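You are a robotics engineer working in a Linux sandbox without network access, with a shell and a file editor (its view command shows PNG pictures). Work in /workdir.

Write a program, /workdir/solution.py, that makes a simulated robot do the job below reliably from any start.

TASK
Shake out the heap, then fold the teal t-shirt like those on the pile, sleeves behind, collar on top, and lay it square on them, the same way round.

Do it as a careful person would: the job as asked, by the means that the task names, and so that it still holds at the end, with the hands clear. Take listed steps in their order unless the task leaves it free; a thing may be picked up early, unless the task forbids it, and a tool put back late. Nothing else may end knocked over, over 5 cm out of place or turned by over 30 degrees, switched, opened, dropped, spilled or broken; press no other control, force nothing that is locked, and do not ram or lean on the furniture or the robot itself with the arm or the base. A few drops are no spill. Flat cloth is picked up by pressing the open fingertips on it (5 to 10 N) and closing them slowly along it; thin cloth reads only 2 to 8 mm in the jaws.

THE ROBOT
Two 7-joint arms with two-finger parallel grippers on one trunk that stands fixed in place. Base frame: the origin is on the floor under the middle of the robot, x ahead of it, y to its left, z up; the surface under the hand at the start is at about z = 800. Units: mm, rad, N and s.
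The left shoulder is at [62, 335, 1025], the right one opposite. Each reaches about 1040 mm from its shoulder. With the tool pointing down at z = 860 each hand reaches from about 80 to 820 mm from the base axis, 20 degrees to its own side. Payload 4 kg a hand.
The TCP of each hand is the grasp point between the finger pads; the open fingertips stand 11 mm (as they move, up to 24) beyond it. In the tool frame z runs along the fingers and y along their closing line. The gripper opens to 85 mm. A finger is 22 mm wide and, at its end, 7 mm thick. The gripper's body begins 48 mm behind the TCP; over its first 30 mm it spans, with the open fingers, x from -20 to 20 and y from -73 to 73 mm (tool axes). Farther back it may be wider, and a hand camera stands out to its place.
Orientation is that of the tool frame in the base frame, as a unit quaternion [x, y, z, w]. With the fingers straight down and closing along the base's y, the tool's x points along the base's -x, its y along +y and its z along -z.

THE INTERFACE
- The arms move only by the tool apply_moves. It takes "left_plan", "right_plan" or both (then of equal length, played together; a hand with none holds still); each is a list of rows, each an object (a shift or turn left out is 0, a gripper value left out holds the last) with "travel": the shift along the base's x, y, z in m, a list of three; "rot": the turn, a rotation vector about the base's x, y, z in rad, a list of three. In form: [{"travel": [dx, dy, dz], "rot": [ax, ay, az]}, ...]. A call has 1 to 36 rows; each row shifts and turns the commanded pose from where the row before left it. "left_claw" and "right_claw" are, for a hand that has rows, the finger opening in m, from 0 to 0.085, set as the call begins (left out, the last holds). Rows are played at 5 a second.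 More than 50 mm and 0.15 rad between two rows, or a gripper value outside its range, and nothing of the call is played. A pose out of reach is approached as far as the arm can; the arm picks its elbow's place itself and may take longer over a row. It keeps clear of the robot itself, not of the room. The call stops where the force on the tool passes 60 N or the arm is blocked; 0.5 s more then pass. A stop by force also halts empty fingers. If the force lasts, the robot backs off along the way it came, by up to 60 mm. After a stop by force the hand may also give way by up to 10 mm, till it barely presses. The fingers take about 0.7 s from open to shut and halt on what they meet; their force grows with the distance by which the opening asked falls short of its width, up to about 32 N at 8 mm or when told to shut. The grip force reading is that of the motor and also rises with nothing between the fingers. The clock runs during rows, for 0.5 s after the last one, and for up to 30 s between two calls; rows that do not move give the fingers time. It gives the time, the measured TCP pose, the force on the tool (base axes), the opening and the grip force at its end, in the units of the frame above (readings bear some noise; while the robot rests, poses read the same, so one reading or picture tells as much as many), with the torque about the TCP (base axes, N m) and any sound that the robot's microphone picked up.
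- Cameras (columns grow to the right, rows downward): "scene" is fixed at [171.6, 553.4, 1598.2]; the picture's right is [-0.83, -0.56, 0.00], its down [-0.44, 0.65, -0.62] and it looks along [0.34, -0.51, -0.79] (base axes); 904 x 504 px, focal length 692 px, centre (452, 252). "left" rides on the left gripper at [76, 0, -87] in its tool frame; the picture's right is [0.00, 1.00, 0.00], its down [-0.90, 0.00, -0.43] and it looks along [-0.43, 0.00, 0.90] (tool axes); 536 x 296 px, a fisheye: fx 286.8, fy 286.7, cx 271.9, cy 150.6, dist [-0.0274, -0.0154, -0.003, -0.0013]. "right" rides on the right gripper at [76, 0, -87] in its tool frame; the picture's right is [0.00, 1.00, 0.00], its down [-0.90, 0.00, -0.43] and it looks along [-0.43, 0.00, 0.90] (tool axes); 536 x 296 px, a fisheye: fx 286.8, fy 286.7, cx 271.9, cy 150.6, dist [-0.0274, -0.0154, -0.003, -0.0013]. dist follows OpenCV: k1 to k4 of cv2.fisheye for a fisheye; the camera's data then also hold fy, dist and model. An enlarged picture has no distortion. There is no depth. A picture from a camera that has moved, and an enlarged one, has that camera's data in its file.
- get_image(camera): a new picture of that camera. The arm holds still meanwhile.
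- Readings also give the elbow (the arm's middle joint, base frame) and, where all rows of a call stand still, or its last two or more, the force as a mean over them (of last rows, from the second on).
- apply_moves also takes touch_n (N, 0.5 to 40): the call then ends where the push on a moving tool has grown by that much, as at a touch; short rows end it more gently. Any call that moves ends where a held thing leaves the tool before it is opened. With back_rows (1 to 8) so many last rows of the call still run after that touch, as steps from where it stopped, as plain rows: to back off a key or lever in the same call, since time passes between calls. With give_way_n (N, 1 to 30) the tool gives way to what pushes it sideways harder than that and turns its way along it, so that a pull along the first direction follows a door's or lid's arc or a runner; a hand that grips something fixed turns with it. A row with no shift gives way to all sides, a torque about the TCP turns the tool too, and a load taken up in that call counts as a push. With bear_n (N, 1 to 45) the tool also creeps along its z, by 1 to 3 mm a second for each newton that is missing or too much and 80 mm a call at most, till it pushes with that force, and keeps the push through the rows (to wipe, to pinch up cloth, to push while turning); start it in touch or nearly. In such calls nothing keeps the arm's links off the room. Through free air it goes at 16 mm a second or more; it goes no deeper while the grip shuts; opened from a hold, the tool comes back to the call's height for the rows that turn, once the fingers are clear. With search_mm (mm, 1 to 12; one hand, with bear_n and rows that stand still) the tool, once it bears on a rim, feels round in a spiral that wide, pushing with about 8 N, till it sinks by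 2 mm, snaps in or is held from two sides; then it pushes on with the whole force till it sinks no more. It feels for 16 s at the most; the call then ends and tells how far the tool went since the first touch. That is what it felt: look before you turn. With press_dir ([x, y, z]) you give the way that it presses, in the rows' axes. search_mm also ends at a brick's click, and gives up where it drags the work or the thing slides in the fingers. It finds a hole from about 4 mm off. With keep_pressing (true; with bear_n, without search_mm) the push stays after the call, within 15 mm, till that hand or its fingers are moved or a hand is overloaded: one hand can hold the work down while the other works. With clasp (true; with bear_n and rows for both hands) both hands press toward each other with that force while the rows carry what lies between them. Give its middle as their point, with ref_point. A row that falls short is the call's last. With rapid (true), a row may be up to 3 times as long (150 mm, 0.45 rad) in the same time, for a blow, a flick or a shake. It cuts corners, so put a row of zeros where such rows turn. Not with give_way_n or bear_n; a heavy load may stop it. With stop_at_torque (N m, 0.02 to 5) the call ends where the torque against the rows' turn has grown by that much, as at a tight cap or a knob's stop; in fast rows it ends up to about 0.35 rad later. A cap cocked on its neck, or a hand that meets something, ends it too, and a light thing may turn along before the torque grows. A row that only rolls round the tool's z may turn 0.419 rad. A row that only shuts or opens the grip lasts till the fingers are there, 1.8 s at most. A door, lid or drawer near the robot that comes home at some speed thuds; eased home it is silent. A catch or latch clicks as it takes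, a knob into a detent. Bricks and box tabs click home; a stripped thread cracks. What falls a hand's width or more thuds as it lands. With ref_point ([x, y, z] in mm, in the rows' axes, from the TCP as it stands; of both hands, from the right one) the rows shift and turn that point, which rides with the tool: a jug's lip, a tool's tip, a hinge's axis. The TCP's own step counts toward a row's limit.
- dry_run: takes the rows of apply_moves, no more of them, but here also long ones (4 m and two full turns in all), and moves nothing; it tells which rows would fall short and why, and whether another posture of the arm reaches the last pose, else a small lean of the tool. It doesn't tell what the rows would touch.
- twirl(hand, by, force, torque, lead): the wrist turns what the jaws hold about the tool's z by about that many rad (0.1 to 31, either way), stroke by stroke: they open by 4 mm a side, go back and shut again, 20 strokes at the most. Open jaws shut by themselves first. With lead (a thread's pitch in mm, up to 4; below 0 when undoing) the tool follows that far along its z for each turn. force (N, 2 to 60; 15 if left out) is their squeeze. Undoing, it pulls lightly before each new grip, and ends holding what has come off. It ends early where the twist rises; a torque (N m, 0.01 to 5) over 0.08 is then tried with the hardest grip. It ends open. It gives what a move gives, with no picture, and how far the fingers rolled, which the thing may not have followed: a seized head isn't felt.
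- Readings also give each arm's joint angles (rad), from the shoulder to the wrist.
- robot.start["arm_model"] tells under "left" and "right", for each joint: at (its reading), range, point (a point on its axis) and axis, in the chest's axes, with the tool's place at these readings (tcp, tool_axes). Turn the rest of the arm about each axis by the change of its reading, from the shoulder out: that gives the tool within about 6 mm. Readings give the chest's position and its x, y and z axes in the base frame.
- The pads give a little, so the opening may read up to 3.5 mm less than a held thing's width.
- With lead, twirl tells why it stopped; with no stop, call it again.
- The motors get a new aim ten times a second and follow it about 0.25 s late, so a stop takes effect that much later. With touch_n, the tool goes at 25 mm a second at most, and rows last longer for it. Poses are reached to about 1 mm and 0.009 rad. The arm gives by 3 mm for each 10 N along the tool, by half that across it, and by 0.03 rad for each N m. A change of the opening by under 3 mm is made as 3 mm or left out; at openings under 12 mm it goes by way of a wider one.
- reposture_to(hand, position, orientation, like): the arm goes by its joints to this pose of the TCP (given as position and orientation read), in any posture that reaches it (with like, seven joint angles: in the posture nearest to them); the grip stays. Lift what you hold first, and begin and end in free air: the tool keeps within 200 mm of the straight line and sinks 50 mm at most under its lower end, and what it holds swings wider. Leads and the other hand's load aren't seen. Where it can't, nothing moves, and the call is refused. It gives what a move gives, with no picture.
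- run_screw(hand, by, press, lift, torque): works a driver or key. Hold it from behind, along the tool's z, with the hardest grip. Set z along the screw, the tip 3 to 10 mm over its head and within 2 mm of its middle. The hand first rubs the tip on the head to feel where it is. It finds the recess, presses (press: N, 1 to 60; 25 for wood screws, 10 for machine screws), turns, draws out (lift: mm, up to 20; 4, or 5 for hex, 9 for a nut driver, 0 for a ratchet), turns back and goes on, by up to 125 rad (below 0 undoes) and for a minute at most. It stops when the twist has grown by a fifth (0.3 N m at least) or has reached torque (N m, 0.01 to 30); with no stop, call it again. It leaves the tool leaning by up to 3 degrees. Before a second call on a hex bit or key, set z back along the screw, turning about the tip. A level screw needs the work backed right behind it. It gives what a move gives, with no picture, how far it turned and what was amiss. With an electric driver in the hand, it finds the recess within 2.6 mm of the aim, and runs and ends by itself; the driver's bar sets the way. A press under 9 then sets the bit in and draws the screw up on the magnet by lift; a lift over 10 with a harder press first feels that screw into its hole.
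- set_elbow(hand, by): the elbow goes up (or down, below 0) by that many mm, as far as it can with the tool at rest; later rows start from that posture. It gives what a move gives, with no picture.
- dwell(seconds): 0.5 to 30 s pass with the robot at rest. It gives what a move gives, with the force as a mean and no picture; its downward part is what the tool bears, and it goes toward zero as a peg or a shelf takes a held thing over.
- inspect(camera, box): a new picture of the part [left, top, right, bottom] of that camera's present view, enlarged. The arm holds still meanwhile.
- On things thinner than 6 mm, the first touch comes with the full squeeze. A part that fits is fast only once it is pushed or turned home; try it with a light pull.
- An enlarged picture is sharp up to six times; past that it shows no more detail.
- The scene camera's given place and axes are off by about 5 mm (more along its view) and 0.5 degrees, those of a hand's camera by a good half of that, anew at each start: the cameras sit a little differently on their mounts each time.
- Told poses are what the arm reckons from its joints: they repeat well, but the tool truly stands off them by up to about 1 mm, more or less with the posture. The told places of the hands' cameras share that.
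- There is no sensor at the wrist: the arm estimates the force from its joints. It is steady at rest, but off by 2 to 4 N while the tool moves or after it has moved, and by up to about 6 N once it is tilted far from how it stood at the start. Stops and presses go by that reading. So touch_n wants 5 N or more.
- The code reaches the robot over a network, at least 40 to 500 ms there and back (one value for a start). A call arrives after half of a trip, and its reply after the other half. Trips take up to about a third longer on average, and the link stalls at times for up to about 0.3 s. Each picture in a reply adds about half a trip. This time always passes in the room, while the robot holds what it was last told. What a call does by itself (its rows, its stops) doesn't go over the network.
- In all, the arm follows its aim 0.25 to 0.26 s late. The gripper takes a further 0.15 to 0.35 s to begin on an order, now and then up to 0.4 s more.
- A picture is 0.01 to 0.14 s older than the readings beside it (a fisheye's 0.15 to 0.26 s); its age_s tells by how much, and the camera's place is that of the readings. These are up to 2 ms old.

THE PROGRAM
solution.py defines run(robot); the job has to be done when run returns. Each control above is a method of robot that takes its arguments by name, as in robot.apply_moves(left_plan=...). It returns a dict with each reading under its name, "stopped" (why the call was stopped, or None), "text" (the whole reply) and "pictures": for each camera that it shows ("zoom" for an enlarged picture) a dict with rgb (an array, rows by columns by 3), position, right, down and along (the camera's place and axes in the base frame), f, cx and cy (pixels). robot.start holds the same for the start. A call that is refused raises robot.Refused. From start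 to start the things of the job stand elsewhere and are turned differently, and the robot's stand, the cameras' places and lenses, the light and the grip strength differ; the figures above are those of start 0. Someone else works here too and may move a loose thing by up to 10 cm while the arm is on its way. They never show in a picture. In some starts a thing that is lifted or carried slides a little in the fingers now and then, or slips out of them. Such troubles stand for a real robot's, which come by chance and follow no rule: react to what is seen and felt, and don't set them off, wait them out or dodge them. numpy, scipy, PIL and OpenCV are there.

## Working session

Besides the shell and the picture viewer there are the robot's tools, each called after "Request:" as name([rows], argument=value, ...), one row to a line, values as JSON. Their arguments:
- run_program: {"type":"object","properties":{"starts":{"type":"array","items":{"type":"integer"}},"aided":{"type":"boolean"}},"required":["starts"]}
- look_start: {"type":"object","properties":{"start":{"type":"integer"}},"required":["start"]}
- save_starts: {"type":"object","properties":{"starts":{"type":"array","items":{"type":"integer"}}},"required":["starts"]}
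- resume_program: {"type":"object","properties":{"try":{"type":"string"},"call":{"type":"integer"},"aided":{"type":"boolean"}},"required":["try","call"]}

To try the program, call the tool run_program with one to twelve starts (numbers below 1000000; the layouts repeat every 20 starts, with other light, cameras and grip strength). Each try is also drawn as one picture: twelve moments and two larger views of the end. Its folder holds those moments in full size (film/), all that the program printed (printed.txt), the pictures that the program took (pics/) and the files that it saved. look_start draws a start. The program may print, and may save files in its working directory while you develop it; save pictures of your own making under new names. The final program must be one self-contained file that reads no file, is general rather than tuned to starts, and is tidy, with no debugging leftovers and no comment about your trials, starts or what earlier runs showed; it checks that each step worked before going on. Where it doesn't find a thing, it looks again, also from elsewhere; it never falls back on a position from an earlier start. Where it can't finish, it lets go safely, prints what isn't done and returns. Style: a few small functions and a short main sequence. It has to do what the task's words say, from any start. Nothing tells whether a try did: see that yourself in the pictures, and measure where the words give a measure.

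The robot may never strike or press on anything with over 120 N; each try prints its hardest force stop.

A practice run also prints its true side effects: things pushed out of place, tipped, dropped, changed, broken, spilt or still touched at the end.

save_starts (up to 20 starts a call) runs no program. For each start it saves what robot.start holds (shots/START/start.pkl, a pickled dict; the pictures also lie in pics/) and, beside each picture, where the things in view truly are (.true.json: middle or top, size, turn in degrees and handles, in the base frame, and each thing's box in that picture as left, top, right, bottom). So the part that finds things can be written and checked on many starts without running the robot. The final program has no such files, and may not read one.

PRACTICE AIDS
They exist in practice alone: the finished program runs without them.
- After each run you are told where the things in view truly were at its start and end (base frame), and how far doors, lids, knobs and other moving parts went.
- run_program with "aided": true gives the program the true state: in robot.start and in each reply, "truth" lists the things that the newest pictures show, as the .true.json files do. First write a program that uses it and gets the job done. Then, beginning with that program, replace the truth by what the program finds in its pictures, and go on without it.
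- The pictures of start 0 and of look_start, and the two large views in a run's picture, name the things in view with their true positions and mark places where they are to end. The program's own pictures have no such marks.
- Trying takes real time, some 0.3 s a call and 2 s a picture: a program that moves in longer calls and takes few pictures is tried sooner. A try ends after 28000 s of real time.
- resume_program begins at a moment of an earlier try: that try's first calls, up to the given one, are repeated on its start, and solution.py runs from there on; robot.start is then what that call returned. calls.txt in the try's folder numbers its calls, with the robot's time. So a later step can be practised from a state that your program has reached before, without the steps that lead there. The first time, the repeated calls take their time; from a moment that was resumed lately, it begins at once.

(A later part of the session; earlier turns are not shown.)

View /workdir/pics/v.png

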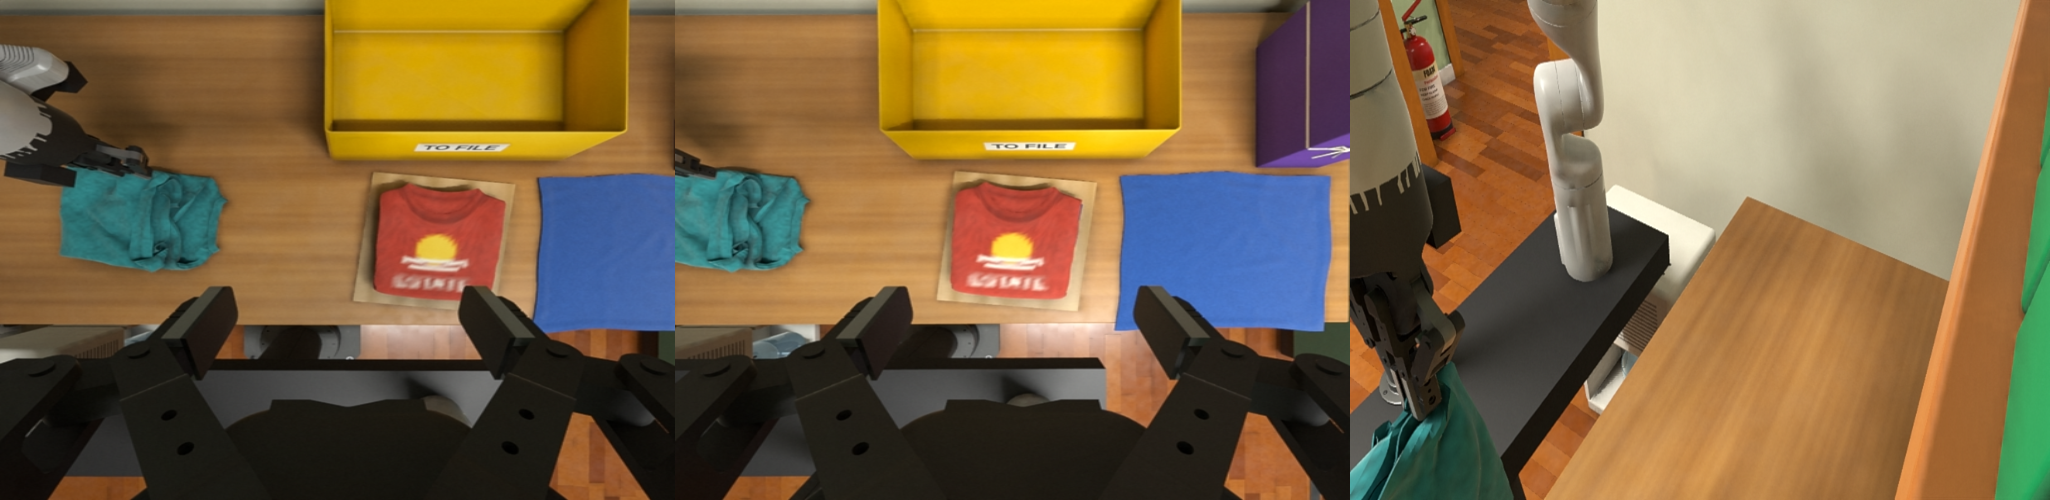

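```bash
cd /workdir; ls; ls dev runs; wc -l dev/*.py; cat dev/vis.py
```

```text
dev
pics
runs
shots
solution.py
start0
dev:
e1.py
e2.py
e3.py
e4.py
e5.py
e6.py
e7.py
fake.py
geo.py
hooks.py
job.py
job010.py
kin.py
lib.py
lib2.py
mot.py
sheet.py
sol007.py
t1.py
t2.py
t3.py
t4.py
t5.py
tops.py
vis.py

runs:
002_start2
003_start17
003_start2
003_start3
004_start1
004_start10
004_start16
005_start0
005_start1
005_start10
005_start11
005_start2
005_start3
005_start4
005_start5
005_start6
005_start7
005_start8
005_start9
006_start0
006_start1
006_start11
007_start0
007_start1
007_start10
007_start11
007_start2
007_start3
007_start4
007_start5
007_start6
007_start7
007_start8
007_start9
008_start1
009_start3
010_start0
010_start1
010_start11
010_start13
010_start14
010_start2
010_start3
010_start4
010_start5
010_start6
010_start7
010_start8
011_start0
011_start1
011_start11
011_start13
011_start14
011_start2
011_start3
011_start4
011_start5
011_start6
011_start7
011_start8
    14 dev/e1.py
    42 dev/e2.py
    30 dev/e3.py
     6 dev/e4.py
    38 dev/e5.py
     8 dev/e6.py
     9 dev/e7.py
    27 dev/fake.py
    47 dev/geo.py
    37 dev/hooks.py
   368 dev/job.py
   325 dev/job010.py
    28 dev/kin.py
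    47 dev/lib.py
    46 dev/lib2.py
   196 dev/mot.py
    14 dev/sheet.py
   664 dev/sol007.py
    12 dev/t1.py
    13 dev/t2.py
     9 dev/t3.py
    25 dev/t4.py
    26 dev/t5.py
    19 dev/tops.py
   199 dev/vis.py
  2249 total
import numpy as np, cv2
from scipy import ndimage, optimize
from scipy.spatial.transform import Rotation

# ---------------------------------------------------------------- seeing
TABLE = 800.0
PX = 2.0
GRID = np.stack(np.meshgrid(np.arange(180, 960, PX), np.arange(-560, 660, PX), indexing="ij"), -1)
ON_TABLE = GRID[..., 0] > 290
HALF = np.array([(0, 53), (-42, 138), (-95, 245), (-180, 198), (-170, 161), (-422, 157)], float)
OUTLINE = np.vstack([[(-18, 0)], HALF, HALF[::-1] * (1, -1)])
CHEST = np.array([-100.0, 0.0])


def unit(v):
    return np.asarray(v, float) / (np.linalg.norm(v) + 1e-9)


def heading(deg):
    return np.array([np.cos(np.radians(deg)), np.sin(np.radians(deg))])


def bearing(v):
    return float(np.degrees(np.arctan2(v[1], v[0])))


def wrap(deg, period=360):
    return (deg + period / 2) % period - period / 2


def turned(points, deg):
    c, s = heading(deg)
    return np.asarray(points, float) @ np.array([[c, s], [-s, c]])


def top_view(pic, z):
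    d = np.dstack([GRID, np.full(GRID.shape[:2], z)]) - pic["position"]
    depth = np.maximum(d @ pic["along"], 1.0)
    u = pic["cx"] + pic["f"] * (d @ pic["right"]) / depth
    v = pic["cy"] + pic["f"] * (d @ pic["down"]) / depth
    return cv2.remap(pic["rgb"], u.astype(np.float32) - 0.5, v.astype(np.float32) - 0.5, cv2.INTER_LINEAR)


def biggest(mask):
    labels, n = ndimage.label(mask)
    return labels == 1 + np.argmax(np.bincount(labels.ravel())[1:]) if n else mask


def disc(mm):
    n = int(mm / PX) | 1
    return cv2.getStructuringElement(cv2.MORPH_ELLIPSE, (n, n))


def shirt_mask(view):
    hue, sat, val = np.moveaxis(cv2.cvtColor(view, cv2.COLOR_RGB2HSV).astype(int), -1, 0)
    teal = (hue > 62) & (hue < 103) & (sat > 60) & (val > 18)
    teal = cv2.morphologyEx(teal.astype(np.uint8), cv2.MORPH_OPEN, disc(6))
    body = ndimage.binary_fill_holes(biggest(cv2.morphologyEx(teal, cv2.MORPH_CLOSE, disc(10)) > 0))
    return body, body & (teal == 0) & (hue > 15) & (hue < 40) & (sat > 120)


def rim(mask):
    contour = max(cv2.findContours(mask.astype(np.uint8), cv2.RETR_EXTERNAL, cv2.CHAIN_APPROX_NONE)[0], key=len)
    return GRID[contour[:, 0, 1], contour[:, 0, 0]]


def clip(polygon, side):
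    """The part of a polygon where side (a value for each corner) is not negative."""
    out = []
    for i in range(len(polygon)):
        if (side[i - 1] < 0) != (side[i] < 0):
            out.append(polygon[i - 1] + (polygon[i] - polygon[i - 1]) * side[i - 1] / (side[i - 1] - side[i]))
        if side[i] >= 0:
            out.append(polygon[i])
    return np.array(out).reshape(-1, 2)


def paint(polygons, shape, origin, px):
    canvas = np.zeros(shape, np.uint8)
    for polygon in polygons:
        if len(polygon) > 2:
            cv2.fillPoly(canvas, [np.round((polygon - origin)[:, ::-1] / px * 16).astype(np.int32)], 1, shift=4)
    return canvas


def layers(pose):
    """Outline of a shirt at (x, y, turn), with what lies beyond a crease (normal, offset) folded over."""
    outline = turned(OUTLINE - CHEST, pose[2]) + pose[:2]
    if len(pose) == 3:
        return [outline]
    normal = heading(pose[3])
    beyond = (outline - pose[:2]) @ normal - pose[4]
    flap = clip(outline, beyond)
    return [clip(outline, -beyond), flap - 2 * np.outer((flap - pose[:2]) @ normal - pose[4], normal)]


class Silhouette:
    """What is seen of the shirt from above, and how well an outline lies on it."""
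    PX, SIZE = 4.0, (220, 220)

    def __init__(self, mask, face_up):
        self.points, self.edge, self.face_up = GRID[mask], rim(mask), face_up
        self.middle, self.area = self.points.mean(0), mask.sum() * PX**2
        self.origin = self.middle - self.PX * self.SIZE[0] / 2
        self.seen = self.paint([self.edge])

    def paint(self, polygons):
        return paint(polygons, self.SIZE, self.origin, self.PX)

    def overlap(self, pose):
        model = self.paint(layers(pose))
        return np.count_nonzero(model & self.seen) / np.count_nonzero(model | self.seen)

    def polish(self, pose):
        simplex = np.vstack([pose, pose + np.diag([15, 15, 6, 6, 15][:len(pose)])])
        return optimize.minimize(lambda p: -self.overlap(p), pose, method="Nelder-Mead",
                                 options=dict(initial_simplex=simplex, xatol=0.5, fatol=1e-3)).x

    def best_of(self, guesses, count):
        return max((self.polish(p) for p in sorted(guesses, key=self.overlap)[-count:]), key=self.overlap)

    def fit_flat(self):
        return self.best_of([np.r_[self.middle + 90 * heading(a), a] for a in range(0, 360, 10)], 3)

    def fit_creased(self):
        hull = cv2.approxPolyDP(cv2.convexHull(self.edge.astype(np.float32)), 14, True)[:, 0].astype(float)
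        guesses = []
        for a, b in sorted(zip(hull, np.roll(hull, 1, 0)), key=lambda s: -np.linalg.norm(s[0] - s[1]))[:3]:
            normal = unit(turned(b - a, 90))
            normal *= np.sign((a - self.middle) @ normal)
            opened = self.paint([self.edge, self.edge - 2 * np.outer((self.edge - a) @ normal, normal)])
            for angle in range(0, 360, 10):
                outline = turned(OUTLINE - CHEST, angle)
                stamp = paint([outline], tuple((np.ptp(outline, axis=0) / self.PX + 2).astype(int)), outline.min(0), self.PX)
                match = cv2.matchTemplate(opened, stamp, cv2.TM_CCORR)
                chest = self.origin + self.PX * np.array(np.unravel_index(match.argmax(), match.shape)) - outline.min(0)
                guesses.append(np.r_[chest, angle, bearing(normal), abs((a - chest) @ normal)])
        return self.best_of(guesses, 7)

    def nearest(self, point):
        return self.edge[np.argmin(np.linalg.norm(self.edge - point, axis=1))]

    def by_distance(self, point):
        return self.edge[np.argsort(-np.linalg.norm(self.edge - point, axis=1))]

    def tip(self, pose, corner):
        """The point of the edge that stands out most near a corner of the outline."""
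        where = on_shirt(pose, corner)
        near = self.edge[np.linalg.norm(self.edge - self.nearest(where), axis=1) < 45]
        return near[np.argmax(near @ unit(where - self.middle))]


def see_shirt(pic):
    mask, sun = shirt_mask(top_view(pic, TABLE + 5))
    return Silhouette(mask, sun.sum() * PX**2 > 250)


def on_shirt(pose, point):
    """Where a point of the outline lies on the table."""
    where = turned(np.asarray(point, float) - CHEST, pose[2]) + pose[:2]
    if len(pose) == 3:
        return where
    return where - 2 * max(crease_distance(pose, point), 0) * heading(pose[3])


def to_shirt(pose, points):
    return turned(np.asarray(points, float) - pose[:2], -pose[2]) + CHEST


def crease_distance(pose, point):
    return turned(point - CHEST, pose[2]) @ heading(pose[3]) - pose[4]


def bare(pose, point):
    """Whether a point of the shirt lies well clear of what is folded over or under."""
    if len(pose) == 3:
        return True
    beyond = crease_distance(pose, point)
    other = layers(pose)[int(beyond < 0)].astype(np.float32)
    return len(other) < 3 or cv2.pointPolygonTest(other, on_shirt(pose, point).tolist(), True) < -12


def pile_face(pic, z):
    """Middle, heading and size of the top shirt of the pile, taken to lie at height z."""
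    hue, sat, val = np.moveaxis(cv2.cvtColor(top_view(pic, z), cv2.COLOR_RGB2HSV).astype(int), -1, 0)
    red = cv2.morphologyEx((((hue < 7) | (hue > 168)) & (sat > 110) & (val > 40) & ON_TABLE).astype(np.uint8), cv2.MORPH_OPEN, disc(6))
    face = ndimage.binary_fill_holes(biggest(cv2.morphologyEx(red, cv2.MORPH_CLOSE, disc(14)) > 0))
    if face.sum() * PX**2 < 25000:
        return None
    inner = ndimage.binary_erosion(face, iterations=3)
    lettering, sun = inner & (sat < 0.6 * np.median(sat[face])), biggest(inner & (hue > 15) & (hue < 40) & (sat > 120))
    if not (lettering.any() and sun.any()):
        return None
    middle, size, turn = cv2.minAreaRect(rim(face).astype(np.float32))
    if size[0] < size[1]:
        size, turn = size[::-1], turn + 90
    if (middle - GRID[lettering].mean(0)) @ heading(turn) < 0:
        turn += 180
    return np.array(middle), wrap(turn), np.array(size) + PX, GRID[sun].mean(0)
```

```bash
cd /workdir; cat dev/mot.py
```

```text
# ---------------------------------------------------------------- moving
# A hand's pose is [x, y, z of the closed fingertips, lean along x, lean along y, yaw], in mm and degrees.
# At yaw 0 the camera is on the far side and the fingers close along y.
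HANDS = ("left", "right")
OTHER = {"left": "right", "right": "left"}
SIDE = {"left": 1, "right": -1}
SHOULDER = {"left": np.array([62.0, 335.0, 1025.0]), "right": np.array([62.0, -335.0, 1025.0])}
TIP, WRIST, UPPER_ARM, FOREARM = 23.0, 333.0, 420.0, 314.0
TOOL_PARTS, PART_RADII = np.array([(85, 0, -110), (0, 0, -110), (0, 0, -220), (0, 0, -WRIST)]), np.array([25, 60, 55, 55])
SHELF_X, SHELF_Z = 635.0, 1320.0
SLOW, BRISK, FAST = 28, 45, 110


class Trouble(Exception):
    """A step did not work."""


def leaning(lean):
    return Rotation.from_rotvec(np.radians([lean[1], -lean[0], 0]))


def orientation(pose):
    return leaning(pose[3:5]) * Rotation.from_euler("xz", [180, pose[5]], degrees=True)


def tcp(pose):
    return pose[:3] - TIP * orientation(pose).apply([0, 0, 1])


def outward(hand, point):
    return bearing(np.asarray(point[:2]) - SHOULDER[hand][:2])


def comfortable(hand, pose):
    """Whether the arm takes this pose well inside its limits and clear of the shelf."""
    turn = orientation(pose)
    along = turn.apply([0, 0, 1])
    arm = pose[:3] - WRIST * along - SHOULDER[hand]
    reach, ahead = np.linalg.norm(arm), heading(outward(hand, pose))
    if not 270 < reach < 695:
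        return False
    rise = np.arctan2(arm[2], arm[:2] @ ahead) - np.arccos((reach**2 + FOREARM**2 - UPPER_ARM**2) / (2 * reach * FOREARM))
    bend = np.arccos(np.r_[np.cos(rise) * ahead, np.sin(rise)] @ along)
    x, _, z = (pose[:3] + turn.apply(TOOL_PARTS)).T + PART_RADII
    return bend < 1.85 and np.all(x - SHELF_X < 3 * np.maximum(SHELF_Z - z, 0))


def tilts(hand, tips, most):
    """Tilts in the order of preference: a hand that works in front of the other one leans back from it."""
    gap = sum(np.subtract(tip[:2], tips[hand][:2]) for tip in tips.values())
    return sorted(range(0, most + 1, 2), key=lambda tilt: abs(tilt - 26 * max(unit(gap)[0], 0)))


def carrying(hand, places):
    """The pose for places[hand], which is (x, y, z, yaw)."""
    *tip, yaw = places[hand]
    for tilt in tilts(hand, places, 90):
        pose = np.r_[tip, tilt * heading(outward(hand, tip)), yaw]
        if comfortable(hand, pose):
            return pose
    raise Trouble(f"the {hand} hand cannot reach {np.round(tip)}")


def pinching(hand, grips, z, turn):
    """The pose with both fingertips on grips[hand], closing as nearly along its direction as the reach allows.

    The yaw leaves the wrist room for the turn that is to follow."""
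    spot, across = grips[hand]
    out = outward(hand, spot)
    easy = (out - 40 * SIDE[hand] - turn) / 2
    for share in np.linspace(1, 0, 7):
        toward = out + share * wrap(bearing(across) + 90 - out, 180)
        yaw = easy + wrap(toward - easy, 180)
        for tilt in tilts(hand, {h: grip[0] for h, grip in grips.items()}, 50):
            heel = 11 * min(tilt / 10, 1) * heading(tilt)
            pose = np.r_[spot + heel[0] * heading(toward), z + heel[1], tilt * heading(toward), yaw]
            if comfortable(hand, pose):
                return pose
    raise Trouble(f"the {hand} hand cannot reach {np.round(spot)}")


def within_reach(grips):
    try:
        return all(pinching(hand, grips, TABLE, 0) is not None for hand in grips)
    except Trouble:
        return False


def raised(pose, by):
    return pose + by * np.eye(len(pose))[2]


class Arms:
    """The two arms, and their newest readings."""

    def __init__(self, robot):
        self.robot, self.now, self.shut = robot, dict(robot.start), set()
        self.yaw = dict.fromkeys(HANDS, 0.0)

    def call(self, name, **args):
        try:
            reply = getattr(self.robot, name)(**args)
        except self.robot.Refused as why:
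            raise Trouble(why) from None
        self.now.update(reply)
        if reply.get("stopped") and "touch_n" not in args:
            raise Trouble(reply["stopped"])
        return reply

    def pose(self, hand):
        turn = Rotation.from_quat(self.now[hand + "_orientation"])
        along = turn.apply([0, 0, 1])
        tip = self.now[hand + "_position"] + TIP * along
        lean = unit(along[:2]) * np.degrees(np.arccos(np.clip(-along[2], -1, 1)))
        return np.r_[tip, lean, self.yaw[hand] + wrap(bearing((leaning(lean).inv() * turn).apply([1, 0, 0])) - self.yaw[hand])]

    def place(self, hand):
        return self.pose(hand)[[0, 1, 2, 5]]

    def holds(self, hand):
        return hand in self.shut and self.now[hand + "_opening"] > 1.2

    def play(self, rows, opening=None, **options):
        if opening is not None:
            options.update({hand + "_claw": opening / 1000 for hand in rows})
            self.shut = self.shut - set(rows) if opening else self.shut | set(rows)
        for first in range(0, len(next(iter(rows.values()))), 36):
            self.call("apply_moves", **{hand + "_plan": r[first:first + 36] for hand, r in rows.items()}, **options)

    def stay(self, hands, count=1, opening=None, **options):
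        self.play({hand: [{"travel": [0, 0, 0]}] * count for hand in hands}, opening, **options)

    def move(self, paths, step=BRISK, opening=None):
        """Go through the given poses, all hands in time with each other."""
        swing = 7.5 * max(step / BRISK, 1)
        track = [np.array([self.pose(hand) for hand in paths])]
        for goal in np.stack(list(paths.values()), 1):
            leg = goal - track[-1]
            count = max(np.linalg.norm(leg[:, :3], axis=1).max() / step, np.linalg.norm(leg[:, 3:], axis=1).max() / swing)
            track += list(np.linspace(track[-1], goal, int(count) + 2)[1:])
        rows = {hand: [{"travel": ((tcp(b) - tcp(a)) / 1000).tolist(), "rot": (orientation(b) * orientation(a).inv()).as_rotvec().tolist()}
                       for a, b in zip(poses, poses[1:])] for hand, poses in zip(paths, np.stack(track, 1))}
        self.yaw.update({hand: (self.yaw[hand] + path[-1][5]) / 2 for hand, path in paths.items()})
        self.play(rows, opening, rapid=step > BRISK)
        self.yaw.update({hand: self.pose(hand)[5] for hand in paths})
        for hand, path in paths.items():
            if np.abs(self.pose(hand) - path[-1]).max() > 15:
                raise Trouble(f"the {hand} hand fell short")

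    def route(self, paths, step):
        """Poses along straight legs through the given places (x, y, z, yaw), close enough to each other to be safe."""
        places = [np.array([self.place(hand) for hand in paths])]
        for goal in np.stack(list(paths.values()), 1):
            count = np.linalg.norm((goal - places[-1])[:, :3], axis=1).max() / (0.95 * step)
            places += list(np.linspace(places[-1], goal, int(count) + 2)[1:])
        return {hand: [carrying(hand, dict(zip(paths, p))) for p in places[1:]] for hand in paths}

    def reach(self, poses, opening=None):
        """Take empty hands to the given poses."""
        paths = self.route({hand: [pose[[0, 1, 2, 5]]] for hand, pose in poses.items()}, FAST)
        self.move({hand: path[:-1] + [poses[hand]] for hand, path in paths.items()}, FAST, opening)

    def carry(self, paths, step=BRISK):
        self.move(self.route(paths, step), step)
        self.check_hold(paths)

    def check_hold(self, hands):
        for hand in hands:
            if not self.holds(hand):
                raise Trouble(f"the {hand} hand holds no cloth")

    def pinch(self, grips, opening, turn=0, above=7, roll=0, force=7, steps=1, follow=0):
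        """Press the open fingertips on the cloth and close them. A grip is (spot, closing direction)."""
        poses = {hand: pinching(hand, grips, TABLE, turn) + np.r_[0, 0, 0, roll * grips[hand][1], 0] for hand in grips}
        self.reach({hand: raised(pose, 90) for hand, pose in poses.items()}, opening)
        self.move({hand: [raised(pose, above + 18), raised(pose, above)] for hand, pose in poses.items()})
        press = dict(bear_n=force, press_dir=[0, 0, -1])
        self.stay(poses, 5 + above // 5, **press)
        for left in np.linspace(opening, 0, steps + 1)[1:-1]:
            self.play({hand: [{"travel": [0, 0, 0]}, {"travel": np.r_[follow * opening / (steps - 1) / 2000 * grips[hand][1], 0].tolist()}] + [{"travel": [0, 0, 0]}] * 2 for hand in poses}, left, **press)
        self.stay(poses, 1, 0, **press)
        self.check_hold(poses)

    def let_go(self, hands, opening=36):
        self.stay(hands, 1, opening)
        self.move(self.route({hand: [raised(self.place(hand), 70)] for hand in hands}, BRISK))

    def shake(self, hands):
        jolt = [{"travel": [0, 0, dz]} for dz in (-0.11, 0, 0.11, 0)]
        self.play({hand: jolt * 2 for hand in hands}, rapid=True)
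        self.check_hold(hands)

    def picture(self, hand, box=(68, 0, 468, 296)):
        self.call("dwell", seconds=0.5)
        return self.call("inspect", camera=hand, box=list(box))["pictures"]["zoom"]
```

```bash
cd /workdir; cat dev/job.py
```

```text
# ---------------------------------------------------------------- the job
LOOKOUT = {"left": np.array([390.0, 230, 1310, 25, 0, 0]), "right": np.array([420.0, -250, 1180, 25, 0, 0])}
POSTURE = {"left": [0.2, -0.1, -0.2, 1.1, 0.1, 1.7, -0.4], "right": [0.1, -0.2, -0.2, 1.6, 0.1, 1.3, -0.3]}
MIDDLE = 230.0


def unwind(arms):
    """Bring an arm that is not in its usual posture to its lookout in that posture."""
    for hand in ("right", "left"):
        if np.abs(np.subtract(arms.now[hand + "_joint angles"], POSTURE[hand])).max() > 1.0:
            arms.call("reposture_to", hand=hand, position=tcp(LOOKOUT[hand]).tolist(),
                      orientation=orientation(LOOKOUT[hand]).as_quat().tolist(), like=POSTURE[hand])
            arms.yaw[hand] = 0.0


def look(arms):
    arms.reach(LOOKOUT, 85)
    unwind(arms)
    return see_shirt(arms.picture("left"))


def find_pile(arms):
    """Middle, heading and height of the pile's top, from two places."""
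    pics = []
    for shift in (70, -70):
        arms.reach({"right": LOOKOUT["right"] + (0, shift, 0, 0, 0, 0)}, 85)
        pics.append(arms.picture("right"))
    levels = (TABLE, TABLE + 100)
    gaps = [pile_face(pics[0], z)[3][1] - pile_face(pics[1], z)[3][1] for z in levels]
    top = levels[0] + 100 * gaps[0] / (gaps[0] - gaps[1])
    faces = [pile_face(pic, top) for pic in pics]
    middle, turn, size = (np.mean([face[i] for face in faces], 0) for i in range(3))
    log("PILE", np.round(middle), round(turn, 1), round(top), np.round(size))
    return middle, turn, top


def edge_grip(shirt, near, inward, bite=28):
    """A grip with one finger on the table and the other that far in on the cloth."""
    return shirt.nearest(near) + (bite - P["op"] / 2) * inward, inward


def corner_grip(shirt, corner):
    return edge_grip(shirt, corner, unit(shirt.points[np.linalg.norm(shirt.points - corner, axis=1) < 50].mean(0) - corner))


def end_grip(shirt, hand, origin):
    """A grip on the point farthest from the origin that the hand reaches."""
    for corner in shirt.by_distance(origin)[::3]:
        grips = {hand: corner_grip(shirt, corner)}
        if within_reach(grips):
            return grips
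    raise Trouble("the shirt is out of reach")


def slant(left, right):
    """The turn of the line between the hands: 0 with the left one on the left, 90 with it in front of the right one."""
    return wrap(bearing(left - right) - 90)


def between(arms):
    left, right = arms.pose("left")[:3], arms.pose("right")[:3]
    return (left + right) / 2, np.linalg.norm(left - right), slant(left, right)


def carry_pair(arms, span, stations, step=BRISK):
    """Carry with both hands through stations (x, y, z, slant). The grips turn with the line between them."""
    middle, _, turn = between(arms)
    track = [np.r_[middle, turn]]
    for station in stations:
        track += list(np.linspace(track[-1], station, int(abs(station[3] - track[-1][3]) / 15) + 2)[1:])
    arms.carry({hand: [np.r_[s[:2] + turned((0, SIDE[hand] * span / 2), s[3]), s[2], arms.pose(hand)[5] + s[3] - turn] for s in track[1:]]
                for hand in HANDS}, step)


def hoist(arms, span):
    (x, y, z), _, turn = between(arms)
    carry_pair(arms, span, [(x + (470 - x) / 4, y + (MIDDLE - y) / 4, z + 110, turn), (470, MIDDLE, 1130, turn / 2), (440, MIDDLE, 1300, 0)], 80)


def stretch(arms):
    """Draw the hands apart till the cloth between them is taut; gives the span to carry it with."""
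    count = int(np.clip((520 - between(arms)[1]) / 20, 1, 9))
    before = between(arms)[1]
    arms.play({hand: [{"travel": [0, 0.01 * SIDE[hand], 0]}] * count for hand in HANDS}, touch_n=5)
    log("STRETCH", round(before), round(between(arms)[1]), arms.now["left_wrist_force"], arms.now["right_wrist_force"])
    return between(arms)[1] - 12


def shake_and_lay(arms, depth):
    """Shake what both hands hold and lay it down away from the robot. It hangs down by about that depth."""
    hoist(arms, between(arms)[1])
    span = stretch(arms)
    carry_pair(arms, span, [(430, MIDDLE, 1300, 0)])
    arms.shake(HANDS)
    near, far = 530 - 0.62 * depth, 590 + 0.35 * depth
    carry_pair(arms, span, [(near + share * (far - near), MIDDLE, 812 + height * depth, 0) for share, height in ((0, 0.95), (0.35, 0.55), (0.7, 0.2), (1, 0))])
    arms.let_go(HANDS)


def hang_and_drag(arms, hand, depth=490):
    """Shake the shirt by the one point that the hand holds, and draw it out on the table towards that hand's side."""
    side, other = SIDE[hand], OTHER[hand]
    at = lambda y, z: (480, MIDDLE + side * y, z, 0)
    arms.reach({other: carrying(other, {other: (380, 570, 1200, 0) if other == "left" else (420, -200, 1150, 0)})})
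    x, y, z, yaw = arms.place(hand)
    arms.carry({hand: [(min(x, 560), (y + MIDDLE) / 2, max(z, 1100), yaw / 2), at(30, 1400)]}, 90)
    arms.shake([hand])
    arms.carry({hand: [at(-170, TABLE + depth), at(30, TABLE + 0.47 * depth), at(240, 850)]}, 70)


def shake_out(arms, shirt):
    """Hang the shirt by its lowest end, hand after hand, till two opposite corners are held; lay it down by them."""
    hand, depths = "right", (490, 490)
    if shirt.area < 45000:
        pose = pinching(hand, {hand: (shirt.middle, np.array([0, 1]))}, TABLE + 42, 0)
        arms.reach({hand: raised(pose, 130)}, 60)
        arms.move({hand: [pose]})
        arms.stay([hand], 1, 0)
        depths = (320, 490, 490)
    if not arms.holds(hand):
        arms.pinch(end_grip(shirt, hand, shirt.middle), P["op"])
    for depth in depths:
        if arms.holds(OTHER[hand]):
            arms.let_go([OTHER[hand]])
        hang_and_drag(arms, hand, depth)
        hand = OTHER[hand]
        arms.reach({hand: np.array([390.0, MIDDLE + SIDE[hand] * 150, 1250, 25, 0, 0])}, 85)
        arms.pinch(end_grip(see_shirt(arms.picture(hand)), hand, arms.pose(OTHER[hand])[:2]), P["op"])
        log("SPAN", round(between(arms)[1]), arms.now[hand + "_opening"])
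    shake_and_lay(arms, 320)


def pinch_pair(arms, grips, goal, **options):
    """Pinch with both hands (left, right), ready to turn to the goal's slant."""
    arms.pinch(dict(zip(HANDS, grips)), P["op"], turn=goal - slant(grips[0][0], grips[1][0]), **options)


def feasible(grips, most=100):
    return abs(slant(grips[0][0], grips[1][0])) < most and within_reach(dict(zip(HANDS, grips)))


def loose_corners(shirt):
    """For a shirt that lies doubled along its far side: grips on its freest corner and on one end of that side."""
    ends = [shirt.edge[np.argmax(shirt.edge @ (1, 0.7 * side))] for side in (1, -1)]
    inward = unit(turned(ends[0] - ends[1], 90))
    for corner in shirt.by_distance(shirt.middle):
        if (corner - ends[0]) @ inward > 150:
            for end in sorted(ends, key=lambda end: np.linalg.norm(end - corner)):
                grips = [corner_grip(shirt, point) for point in sorted((corner, end), key=lambda point: -point[1])]
                if np.linalg.norm(end - corner) > 190 and feasible(grips):
                    return grips
            return None


def edge_corners(shirt, pose):
    """For a shirt that lies open: grips on the hem or on one side by which it will come down on its face."""
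    hems, sleeves = ([corner_grip(shirt, shirt.tip(pose, HALF[i] * (1, side))) for side in (1, -1)] for i in (5, 2))
    for grips in (hems, [hems[0], sleeves[0]], [sleeves[1], hems[1]]):
        grips = grips if shirt.face_up == (turned(grips[0][0] - grips[1][0], -90) @ (shirt.middle - grips[0][0]) > 0) else grips[::-1]
        if feasible(grips):
            return grips


def hem_corners(shirt, pose):
    """For a shirt with one crease: grips on the corners of the hem, if both lie bare."""
    corners = [HALF[5] * (1, side) for side in (1, -1)]
    if all(bare(pose, corner + (20, 0)) for corner in corners):
        grips = sorted((corner_grip(shirt, shirt.tip(pose, corner)) for corner in corners), key=lambda grip: -grip[0][1])
        return grips if feasible(grips) else None


def shoulders(shirt, pose):
    """Grips on the shoulders, as far out as they lie bare, and the span between them."""
    grips, span = [], -0.8 * P["bite"]
    for side in (-1, 1):
        inward = unit((-1, -0.45 * side))
        spots = [np.array([np.interp(out, HALF[:3, 1], HALF[:3, 0]), side * out]) for out in range(P["hold"], 80, -10)]
        spots = [spot for spot in spots if bare(pose, spot) and bare(pose, spot + P["bite"] * inward)]
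        if not spots:
            return None
        grips.append(edge_grip(shirt, on_shirt(pose, spots[0]), turned(inward, pose[2]), P["bite"]))
        span += abs(spots[0][1])
    if feasible(grips, 110) and (len(pose) == 3 or crease_distance(pose, (0, 0)) < 0):
        return grips, span


def spread(arms, grips, span):
    """Shake the shirt by its shoulders and lay it flat with the collar to the right."""
    pinch_pair(arms, grips, 90)
    log("SHOULDERS", round(span), arms.now["left_opening"], arms.now["right_opening"])
    hoist(arms, span)
    arms.shake(HANDS)
    carry_pair(arms, span, [(490, 310, 1240, 45), (525, 420, 1170, 90)], 60)
    carry_pair(arms, span, [(525, 240, 960, 90), (525, 110, 840, 90), (525, 60, 808, 90)])
    arms.let_go(HANDS, P["op"])


def plan_opening(shirt, pose, doubled):
    """The shoulders to spread the shirt by, or else two corners to hang it by."""
    fit = shirt.overlap(pose)
    if fit > 0.87:
        return None if shirt.face_up else shoulders(shirt, pose), edge_corners(shirt, pose)
    creased = shirt.fit_creased()
    log("CREASED", round(shirt.overlap(creased), 3), np.round(creased))
    if shirt.overlap(creased) > 0.92 and (shoulders(shirt, creased) or hem_corners(shirt, creased)):
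        return shoulders(shirt, creased), hem_corners(shirt, creased)
    return None, edge_corners(shirt, pose) if fit > 0.8 else loose_corners(shirt) if doubled and shirt.area > 60000 else None


def lay_flat(arms):
    """Work on the shirt till it lies flat on its face with the collar to the right."""
    doubled, spreads = False, 0
    for _ in range(14):
        shirt = look(arms)
        pose = shirt.fit_flat()
        fit = shirt.overlap(pose)
        log("FIT", int(shirt.area), shirt.face_up, round(fit, 3), np.round(pose))
        if fit > P["fit"] - 0.01 * spreads and not shirt.face_up and abs(wrap(pose[2] + 90)) < 8:
            return shirt, pose
        hold, corners = plan_opening(shirt, pose, doubled)
        if hold:
            log("OP spread")
            spread(arms, *hold)
            spreads += 1
        elif corners:
            log("OP corners", np.round([g[0] for g in corners]).tolist())
            pinch_pair(arms, corners, 0)
            shake_and_lay(arms, 450)
        else:
            log("OP shake_out")
            shake_out(arms, shirt)
        doubled = not (hold or corners)
    raise Trouble("the shirt will not lie flat")


def fold_over(arms, direction, lengths, rise, height):
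    """Take each grip by its length along the direction, in an arc, and let go."""
    paths = {}
    for hand, length in lengths.items():
        start = arms.place(hand)
        paths[hand] = [start + np.r_[direction * length * (1 - np.cos(a)) / 2, rise * a / np.pi + height * length / 2 * np.sin(a), 0]
                       for a in np.linspace(0, np.pi, 9)[1:]]
    arms.carry(paths)
    arms.let_go(HANDS, 28)


def side_edge(shirt, pose, side, stations=(-115, -350)):
    """How far out from the middle line the shirt's edge lies on one side, at the chest and near the hem."""
    along, across = to_shirt(pose, shirt.points).T
    return np.array([np.median([np.max(side * across[abs(along - a) < 5], initial=0) for a in range(mid - 40, mid + 41, 10)]) for mid in stations])


def fold_side(arms, shirt, pose, side, creases):
    inward = turned((0, -side), pose[2])
    grips = {"right": edge_grip(shirt, on_shirt(pose, (-112, side * 238)), inward, P["bite"]),
             "left": edge_grip(shirt, on_shirt(pose, (-385, side * 157)), inward, P["bite1"])}
    arms.pinch(grips, P["op"])
    lengths = {hand: 2 * (side * to_shirt(pose, arms.pose(hand)[:2])[1] - crease) - P["slack"] for hand, crease in zip(("right", "left"), creases)}
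    log("FOLD", side, np.round(creases), np.round(list(lengths.values())), arms.now["left_opening"], arms.now["right_opening"])
    fold_over(arms, inward, lengths, 10, 0.7)


def squared(shirt, pose, stations):
    """The pose moved onto the middle line and the top of a shirt that is folded to a strip."""
    off = (side_edge(shirt, pose, 1, stations) - side_edge(shirt, pose, -1, stations)) / 2
    slope, offset = np.polyfit(stations, off, 1)
    pose = np.r_[on_shirt(pose, (CHEST[0], offset + slope * CHEST[0])), pose[2] + np.degrees(np.arctan(slope))]
    return np.r_[pose[:2] + to_shirt(pose, shirt.edge)[:, 0].max() * heading(pose[2]), pose[2]]


def end_grips(shirt, pose, end, station, inside):
    """Grips on the two corners at the collar's end (1) or the other end (-1): the far one first."""
    along, across = to_shirt(pose, shirt.points).T
    grips = []
    for side in (1, -1):
        out = side * (side_edge(shirt, pose, side, [station])[0] - P["inset"])
        edge = end * np.max(end * along[abs(across - out) < 6])
        grips.append((on_shirt(pose, (edge - end * inside, out)), -end * heading(pose[2])))
    return grips


def fold_hem(arms, shirt, pose):
    arms.pinch(dict(zip(HANDS, end_grips(shirt, pose, -1, -350, P["bite"] - P["op"] / 2))), P["op"])
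    total = np.ptp(to_shirt(pose, shirt.edge)[:, 0])
    goal = total - 2 * P["length"] - 61
    lengths = {hand: goal - to_shirt(pose, arms.pose(hand)[:2])[0] for hand in HANDS}
    log("HEM", round(total), np.round(list(lengths.values())), arms.now["left_opening"], arms.now["right_opening"])
    fold_over(arms, heading(pose[2]), lengths, 16, 0.65)


def pick_bundle(arms, pose):
    for v in P["picks"]:
        shirt = look(arms); close_view(arms)
        pose = squared(shirt, pose, (-70, -160))
        log("EDGE", np.round(pose), np.round(side_edge(shirt, pose, 1, (-70, -160))))
        grips = end_grips(shirt, pose, 1, -70, v["inside"])[::-1]
        try: arms.pinch(dict(zip(HANDS, grips)), v["opening"], turn=-90, above=20, roll=v["roll"], force=v["force"], steps=v["steps"], follow=v["follow"])
        except Trouble as why: log("PICK failed", why)
        log("PICK", v, arms.now["left_opening"], arms.now["right_opening"])
        low = {hand: arms.pose(hand) for hand in HANDS}
        arms.move({hand: [low[hand] + np.r_[-30 * heading(pose[2]), 75, 0, 0, 0]] for hand in HANDS})
        truth = [t for hand in HANDS for t in arms.call("get_image", camera=hand).get("truth", []) if "teal" in t["name"]]
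        log("LIFTED", truth[0]["neck"][2], round(arms.pose("left")[2]), arms.now["left_opening"], arms.now["right_opening"])
        if truth[0]["neck"][2] > 842:
            held = [spot + v["opening"] * (0.25 + 0.25 * v["follow"]) * inward for spot, inward in grips]
            return np.ptp(to_shirt(pose, shirt.edge)[:, 0]), np.linalg.norm(held[0] - held[1]), -to_shirt(pose, np.mean(held, 0))[0]
        arms.move({hand: [low[hand] + np.r_[-25 * heading(pose[2]), 10, 0, 0, 0]] for hand in HANDS})
        arms.let_go(HANDS)
    raise RuntimeError("no pick")


def lay_on_pile(arms, length, span, reach, pile):
    centre, turn, top = pile
    log("BUNDLE", round(length), round(span), round(reach))
    (x, y, z), _, now = between(arms)
    at = lambda ahead, up: (*(centre + ahead * heading(turn)), top + up, turn)
    carry_pair(arms, span, [(x - 20, y + 80, z + 110, now), (x - 40, y + 90, z + 220, now)])
    debug_view(arms)
    hang, end = length - reach + 15, length / 2 - reach
    carry_pair(arms, span, [(440, 60, top + hang + 70, turn), at(-length / 2 - 10, hang + 50)])
    debug_view(arms)
    carry_pair(arms, span, [at(end - (1 - share) * hang, 30 + height * (hang - 30)) for share, height in ((0, 1), (0.35, 0.78), (0.7, 0.45), (0.92, 0.15), (1, 0))], SLOW)
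    arms.stay(HANDS, 6, bear_n=4, press_dir=[0, 0, -1])
    debug_view(arms)
    arms.move({hand: [raised(arms.pose(hand), 8)] for hand in HANDS})
    arms.stay(HANDS, 1, P["release"])
    if P["wipe"]:
        arms.move({hand: [arms.pose(hand) + np.r_[P["wipe"] * heading(turn), 0, 0, 0, 0]] for hand in HANDS}, 12)
    arms.let_go(HANDS, P["release"])


def put_down(arms):
    """Empty the hands over the table, whatever has gone wrong."""
    high = [hand for hand in HANDS if arms.holds(hand) and (arms.pose(hand)[2] > TABLE + 40 or arms.pose(hand)[1] < -20)]
    arms.let_go([hand for hand in HANDS if hand not in high[-1:]])
    if high:
        hang_and_drag(arms, high[-1])
        arms.let_go(high[-1:])


def fold_and_stack(arms):
    shirt, pose = lay_flat(arms)
    close_view(arms)
    fold_side(arms, shirt, pose, 1, (94, 94))
    shirt = look(arms); close_view(arms)
    pose = shirt.polish(np.r_[pose, pose[2] + 90, 94])[:3]
    log("EDGE", np.round(pose), np.round(side_edge(shirt, pose, 1)), np.round(side_edge(shirt, pose, -1)))
    fold_side(arms, shirt, pose, -1, np.clip(189 - side_edge(shirt, pose, 1), 84, 104))
    shirt = look(arms); close_view(arms)
    pose = squared(shirt, pose, (-115, -350))
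    log("EDGE", np.round(pose), np.round(side_edge(shirt, pose, 1)), np.round(side_edge(shirt, pose, -1)))
    fold_hem(arms, shirt, pose)
    pile = find_pile(arms)
    lay_on_pile(arms, *pick_bundle(arms, pose), pile)
    arms.reach({"left": LOOKOUT["left"], "right": np.r_[pile[0] - (22, 0), LOOKOUT["right"][2:]]}, 85)
    arms.picture("right", (168, 30, 368, 230))
    debug_view(arms)


def main(arms):
    unwind(arms)
    for attempt in range(3):
        try:
            return fold_and_stack(arms)
        except Trouble as why:
            log("TROUBLE", why)
            put_down(arms)
```

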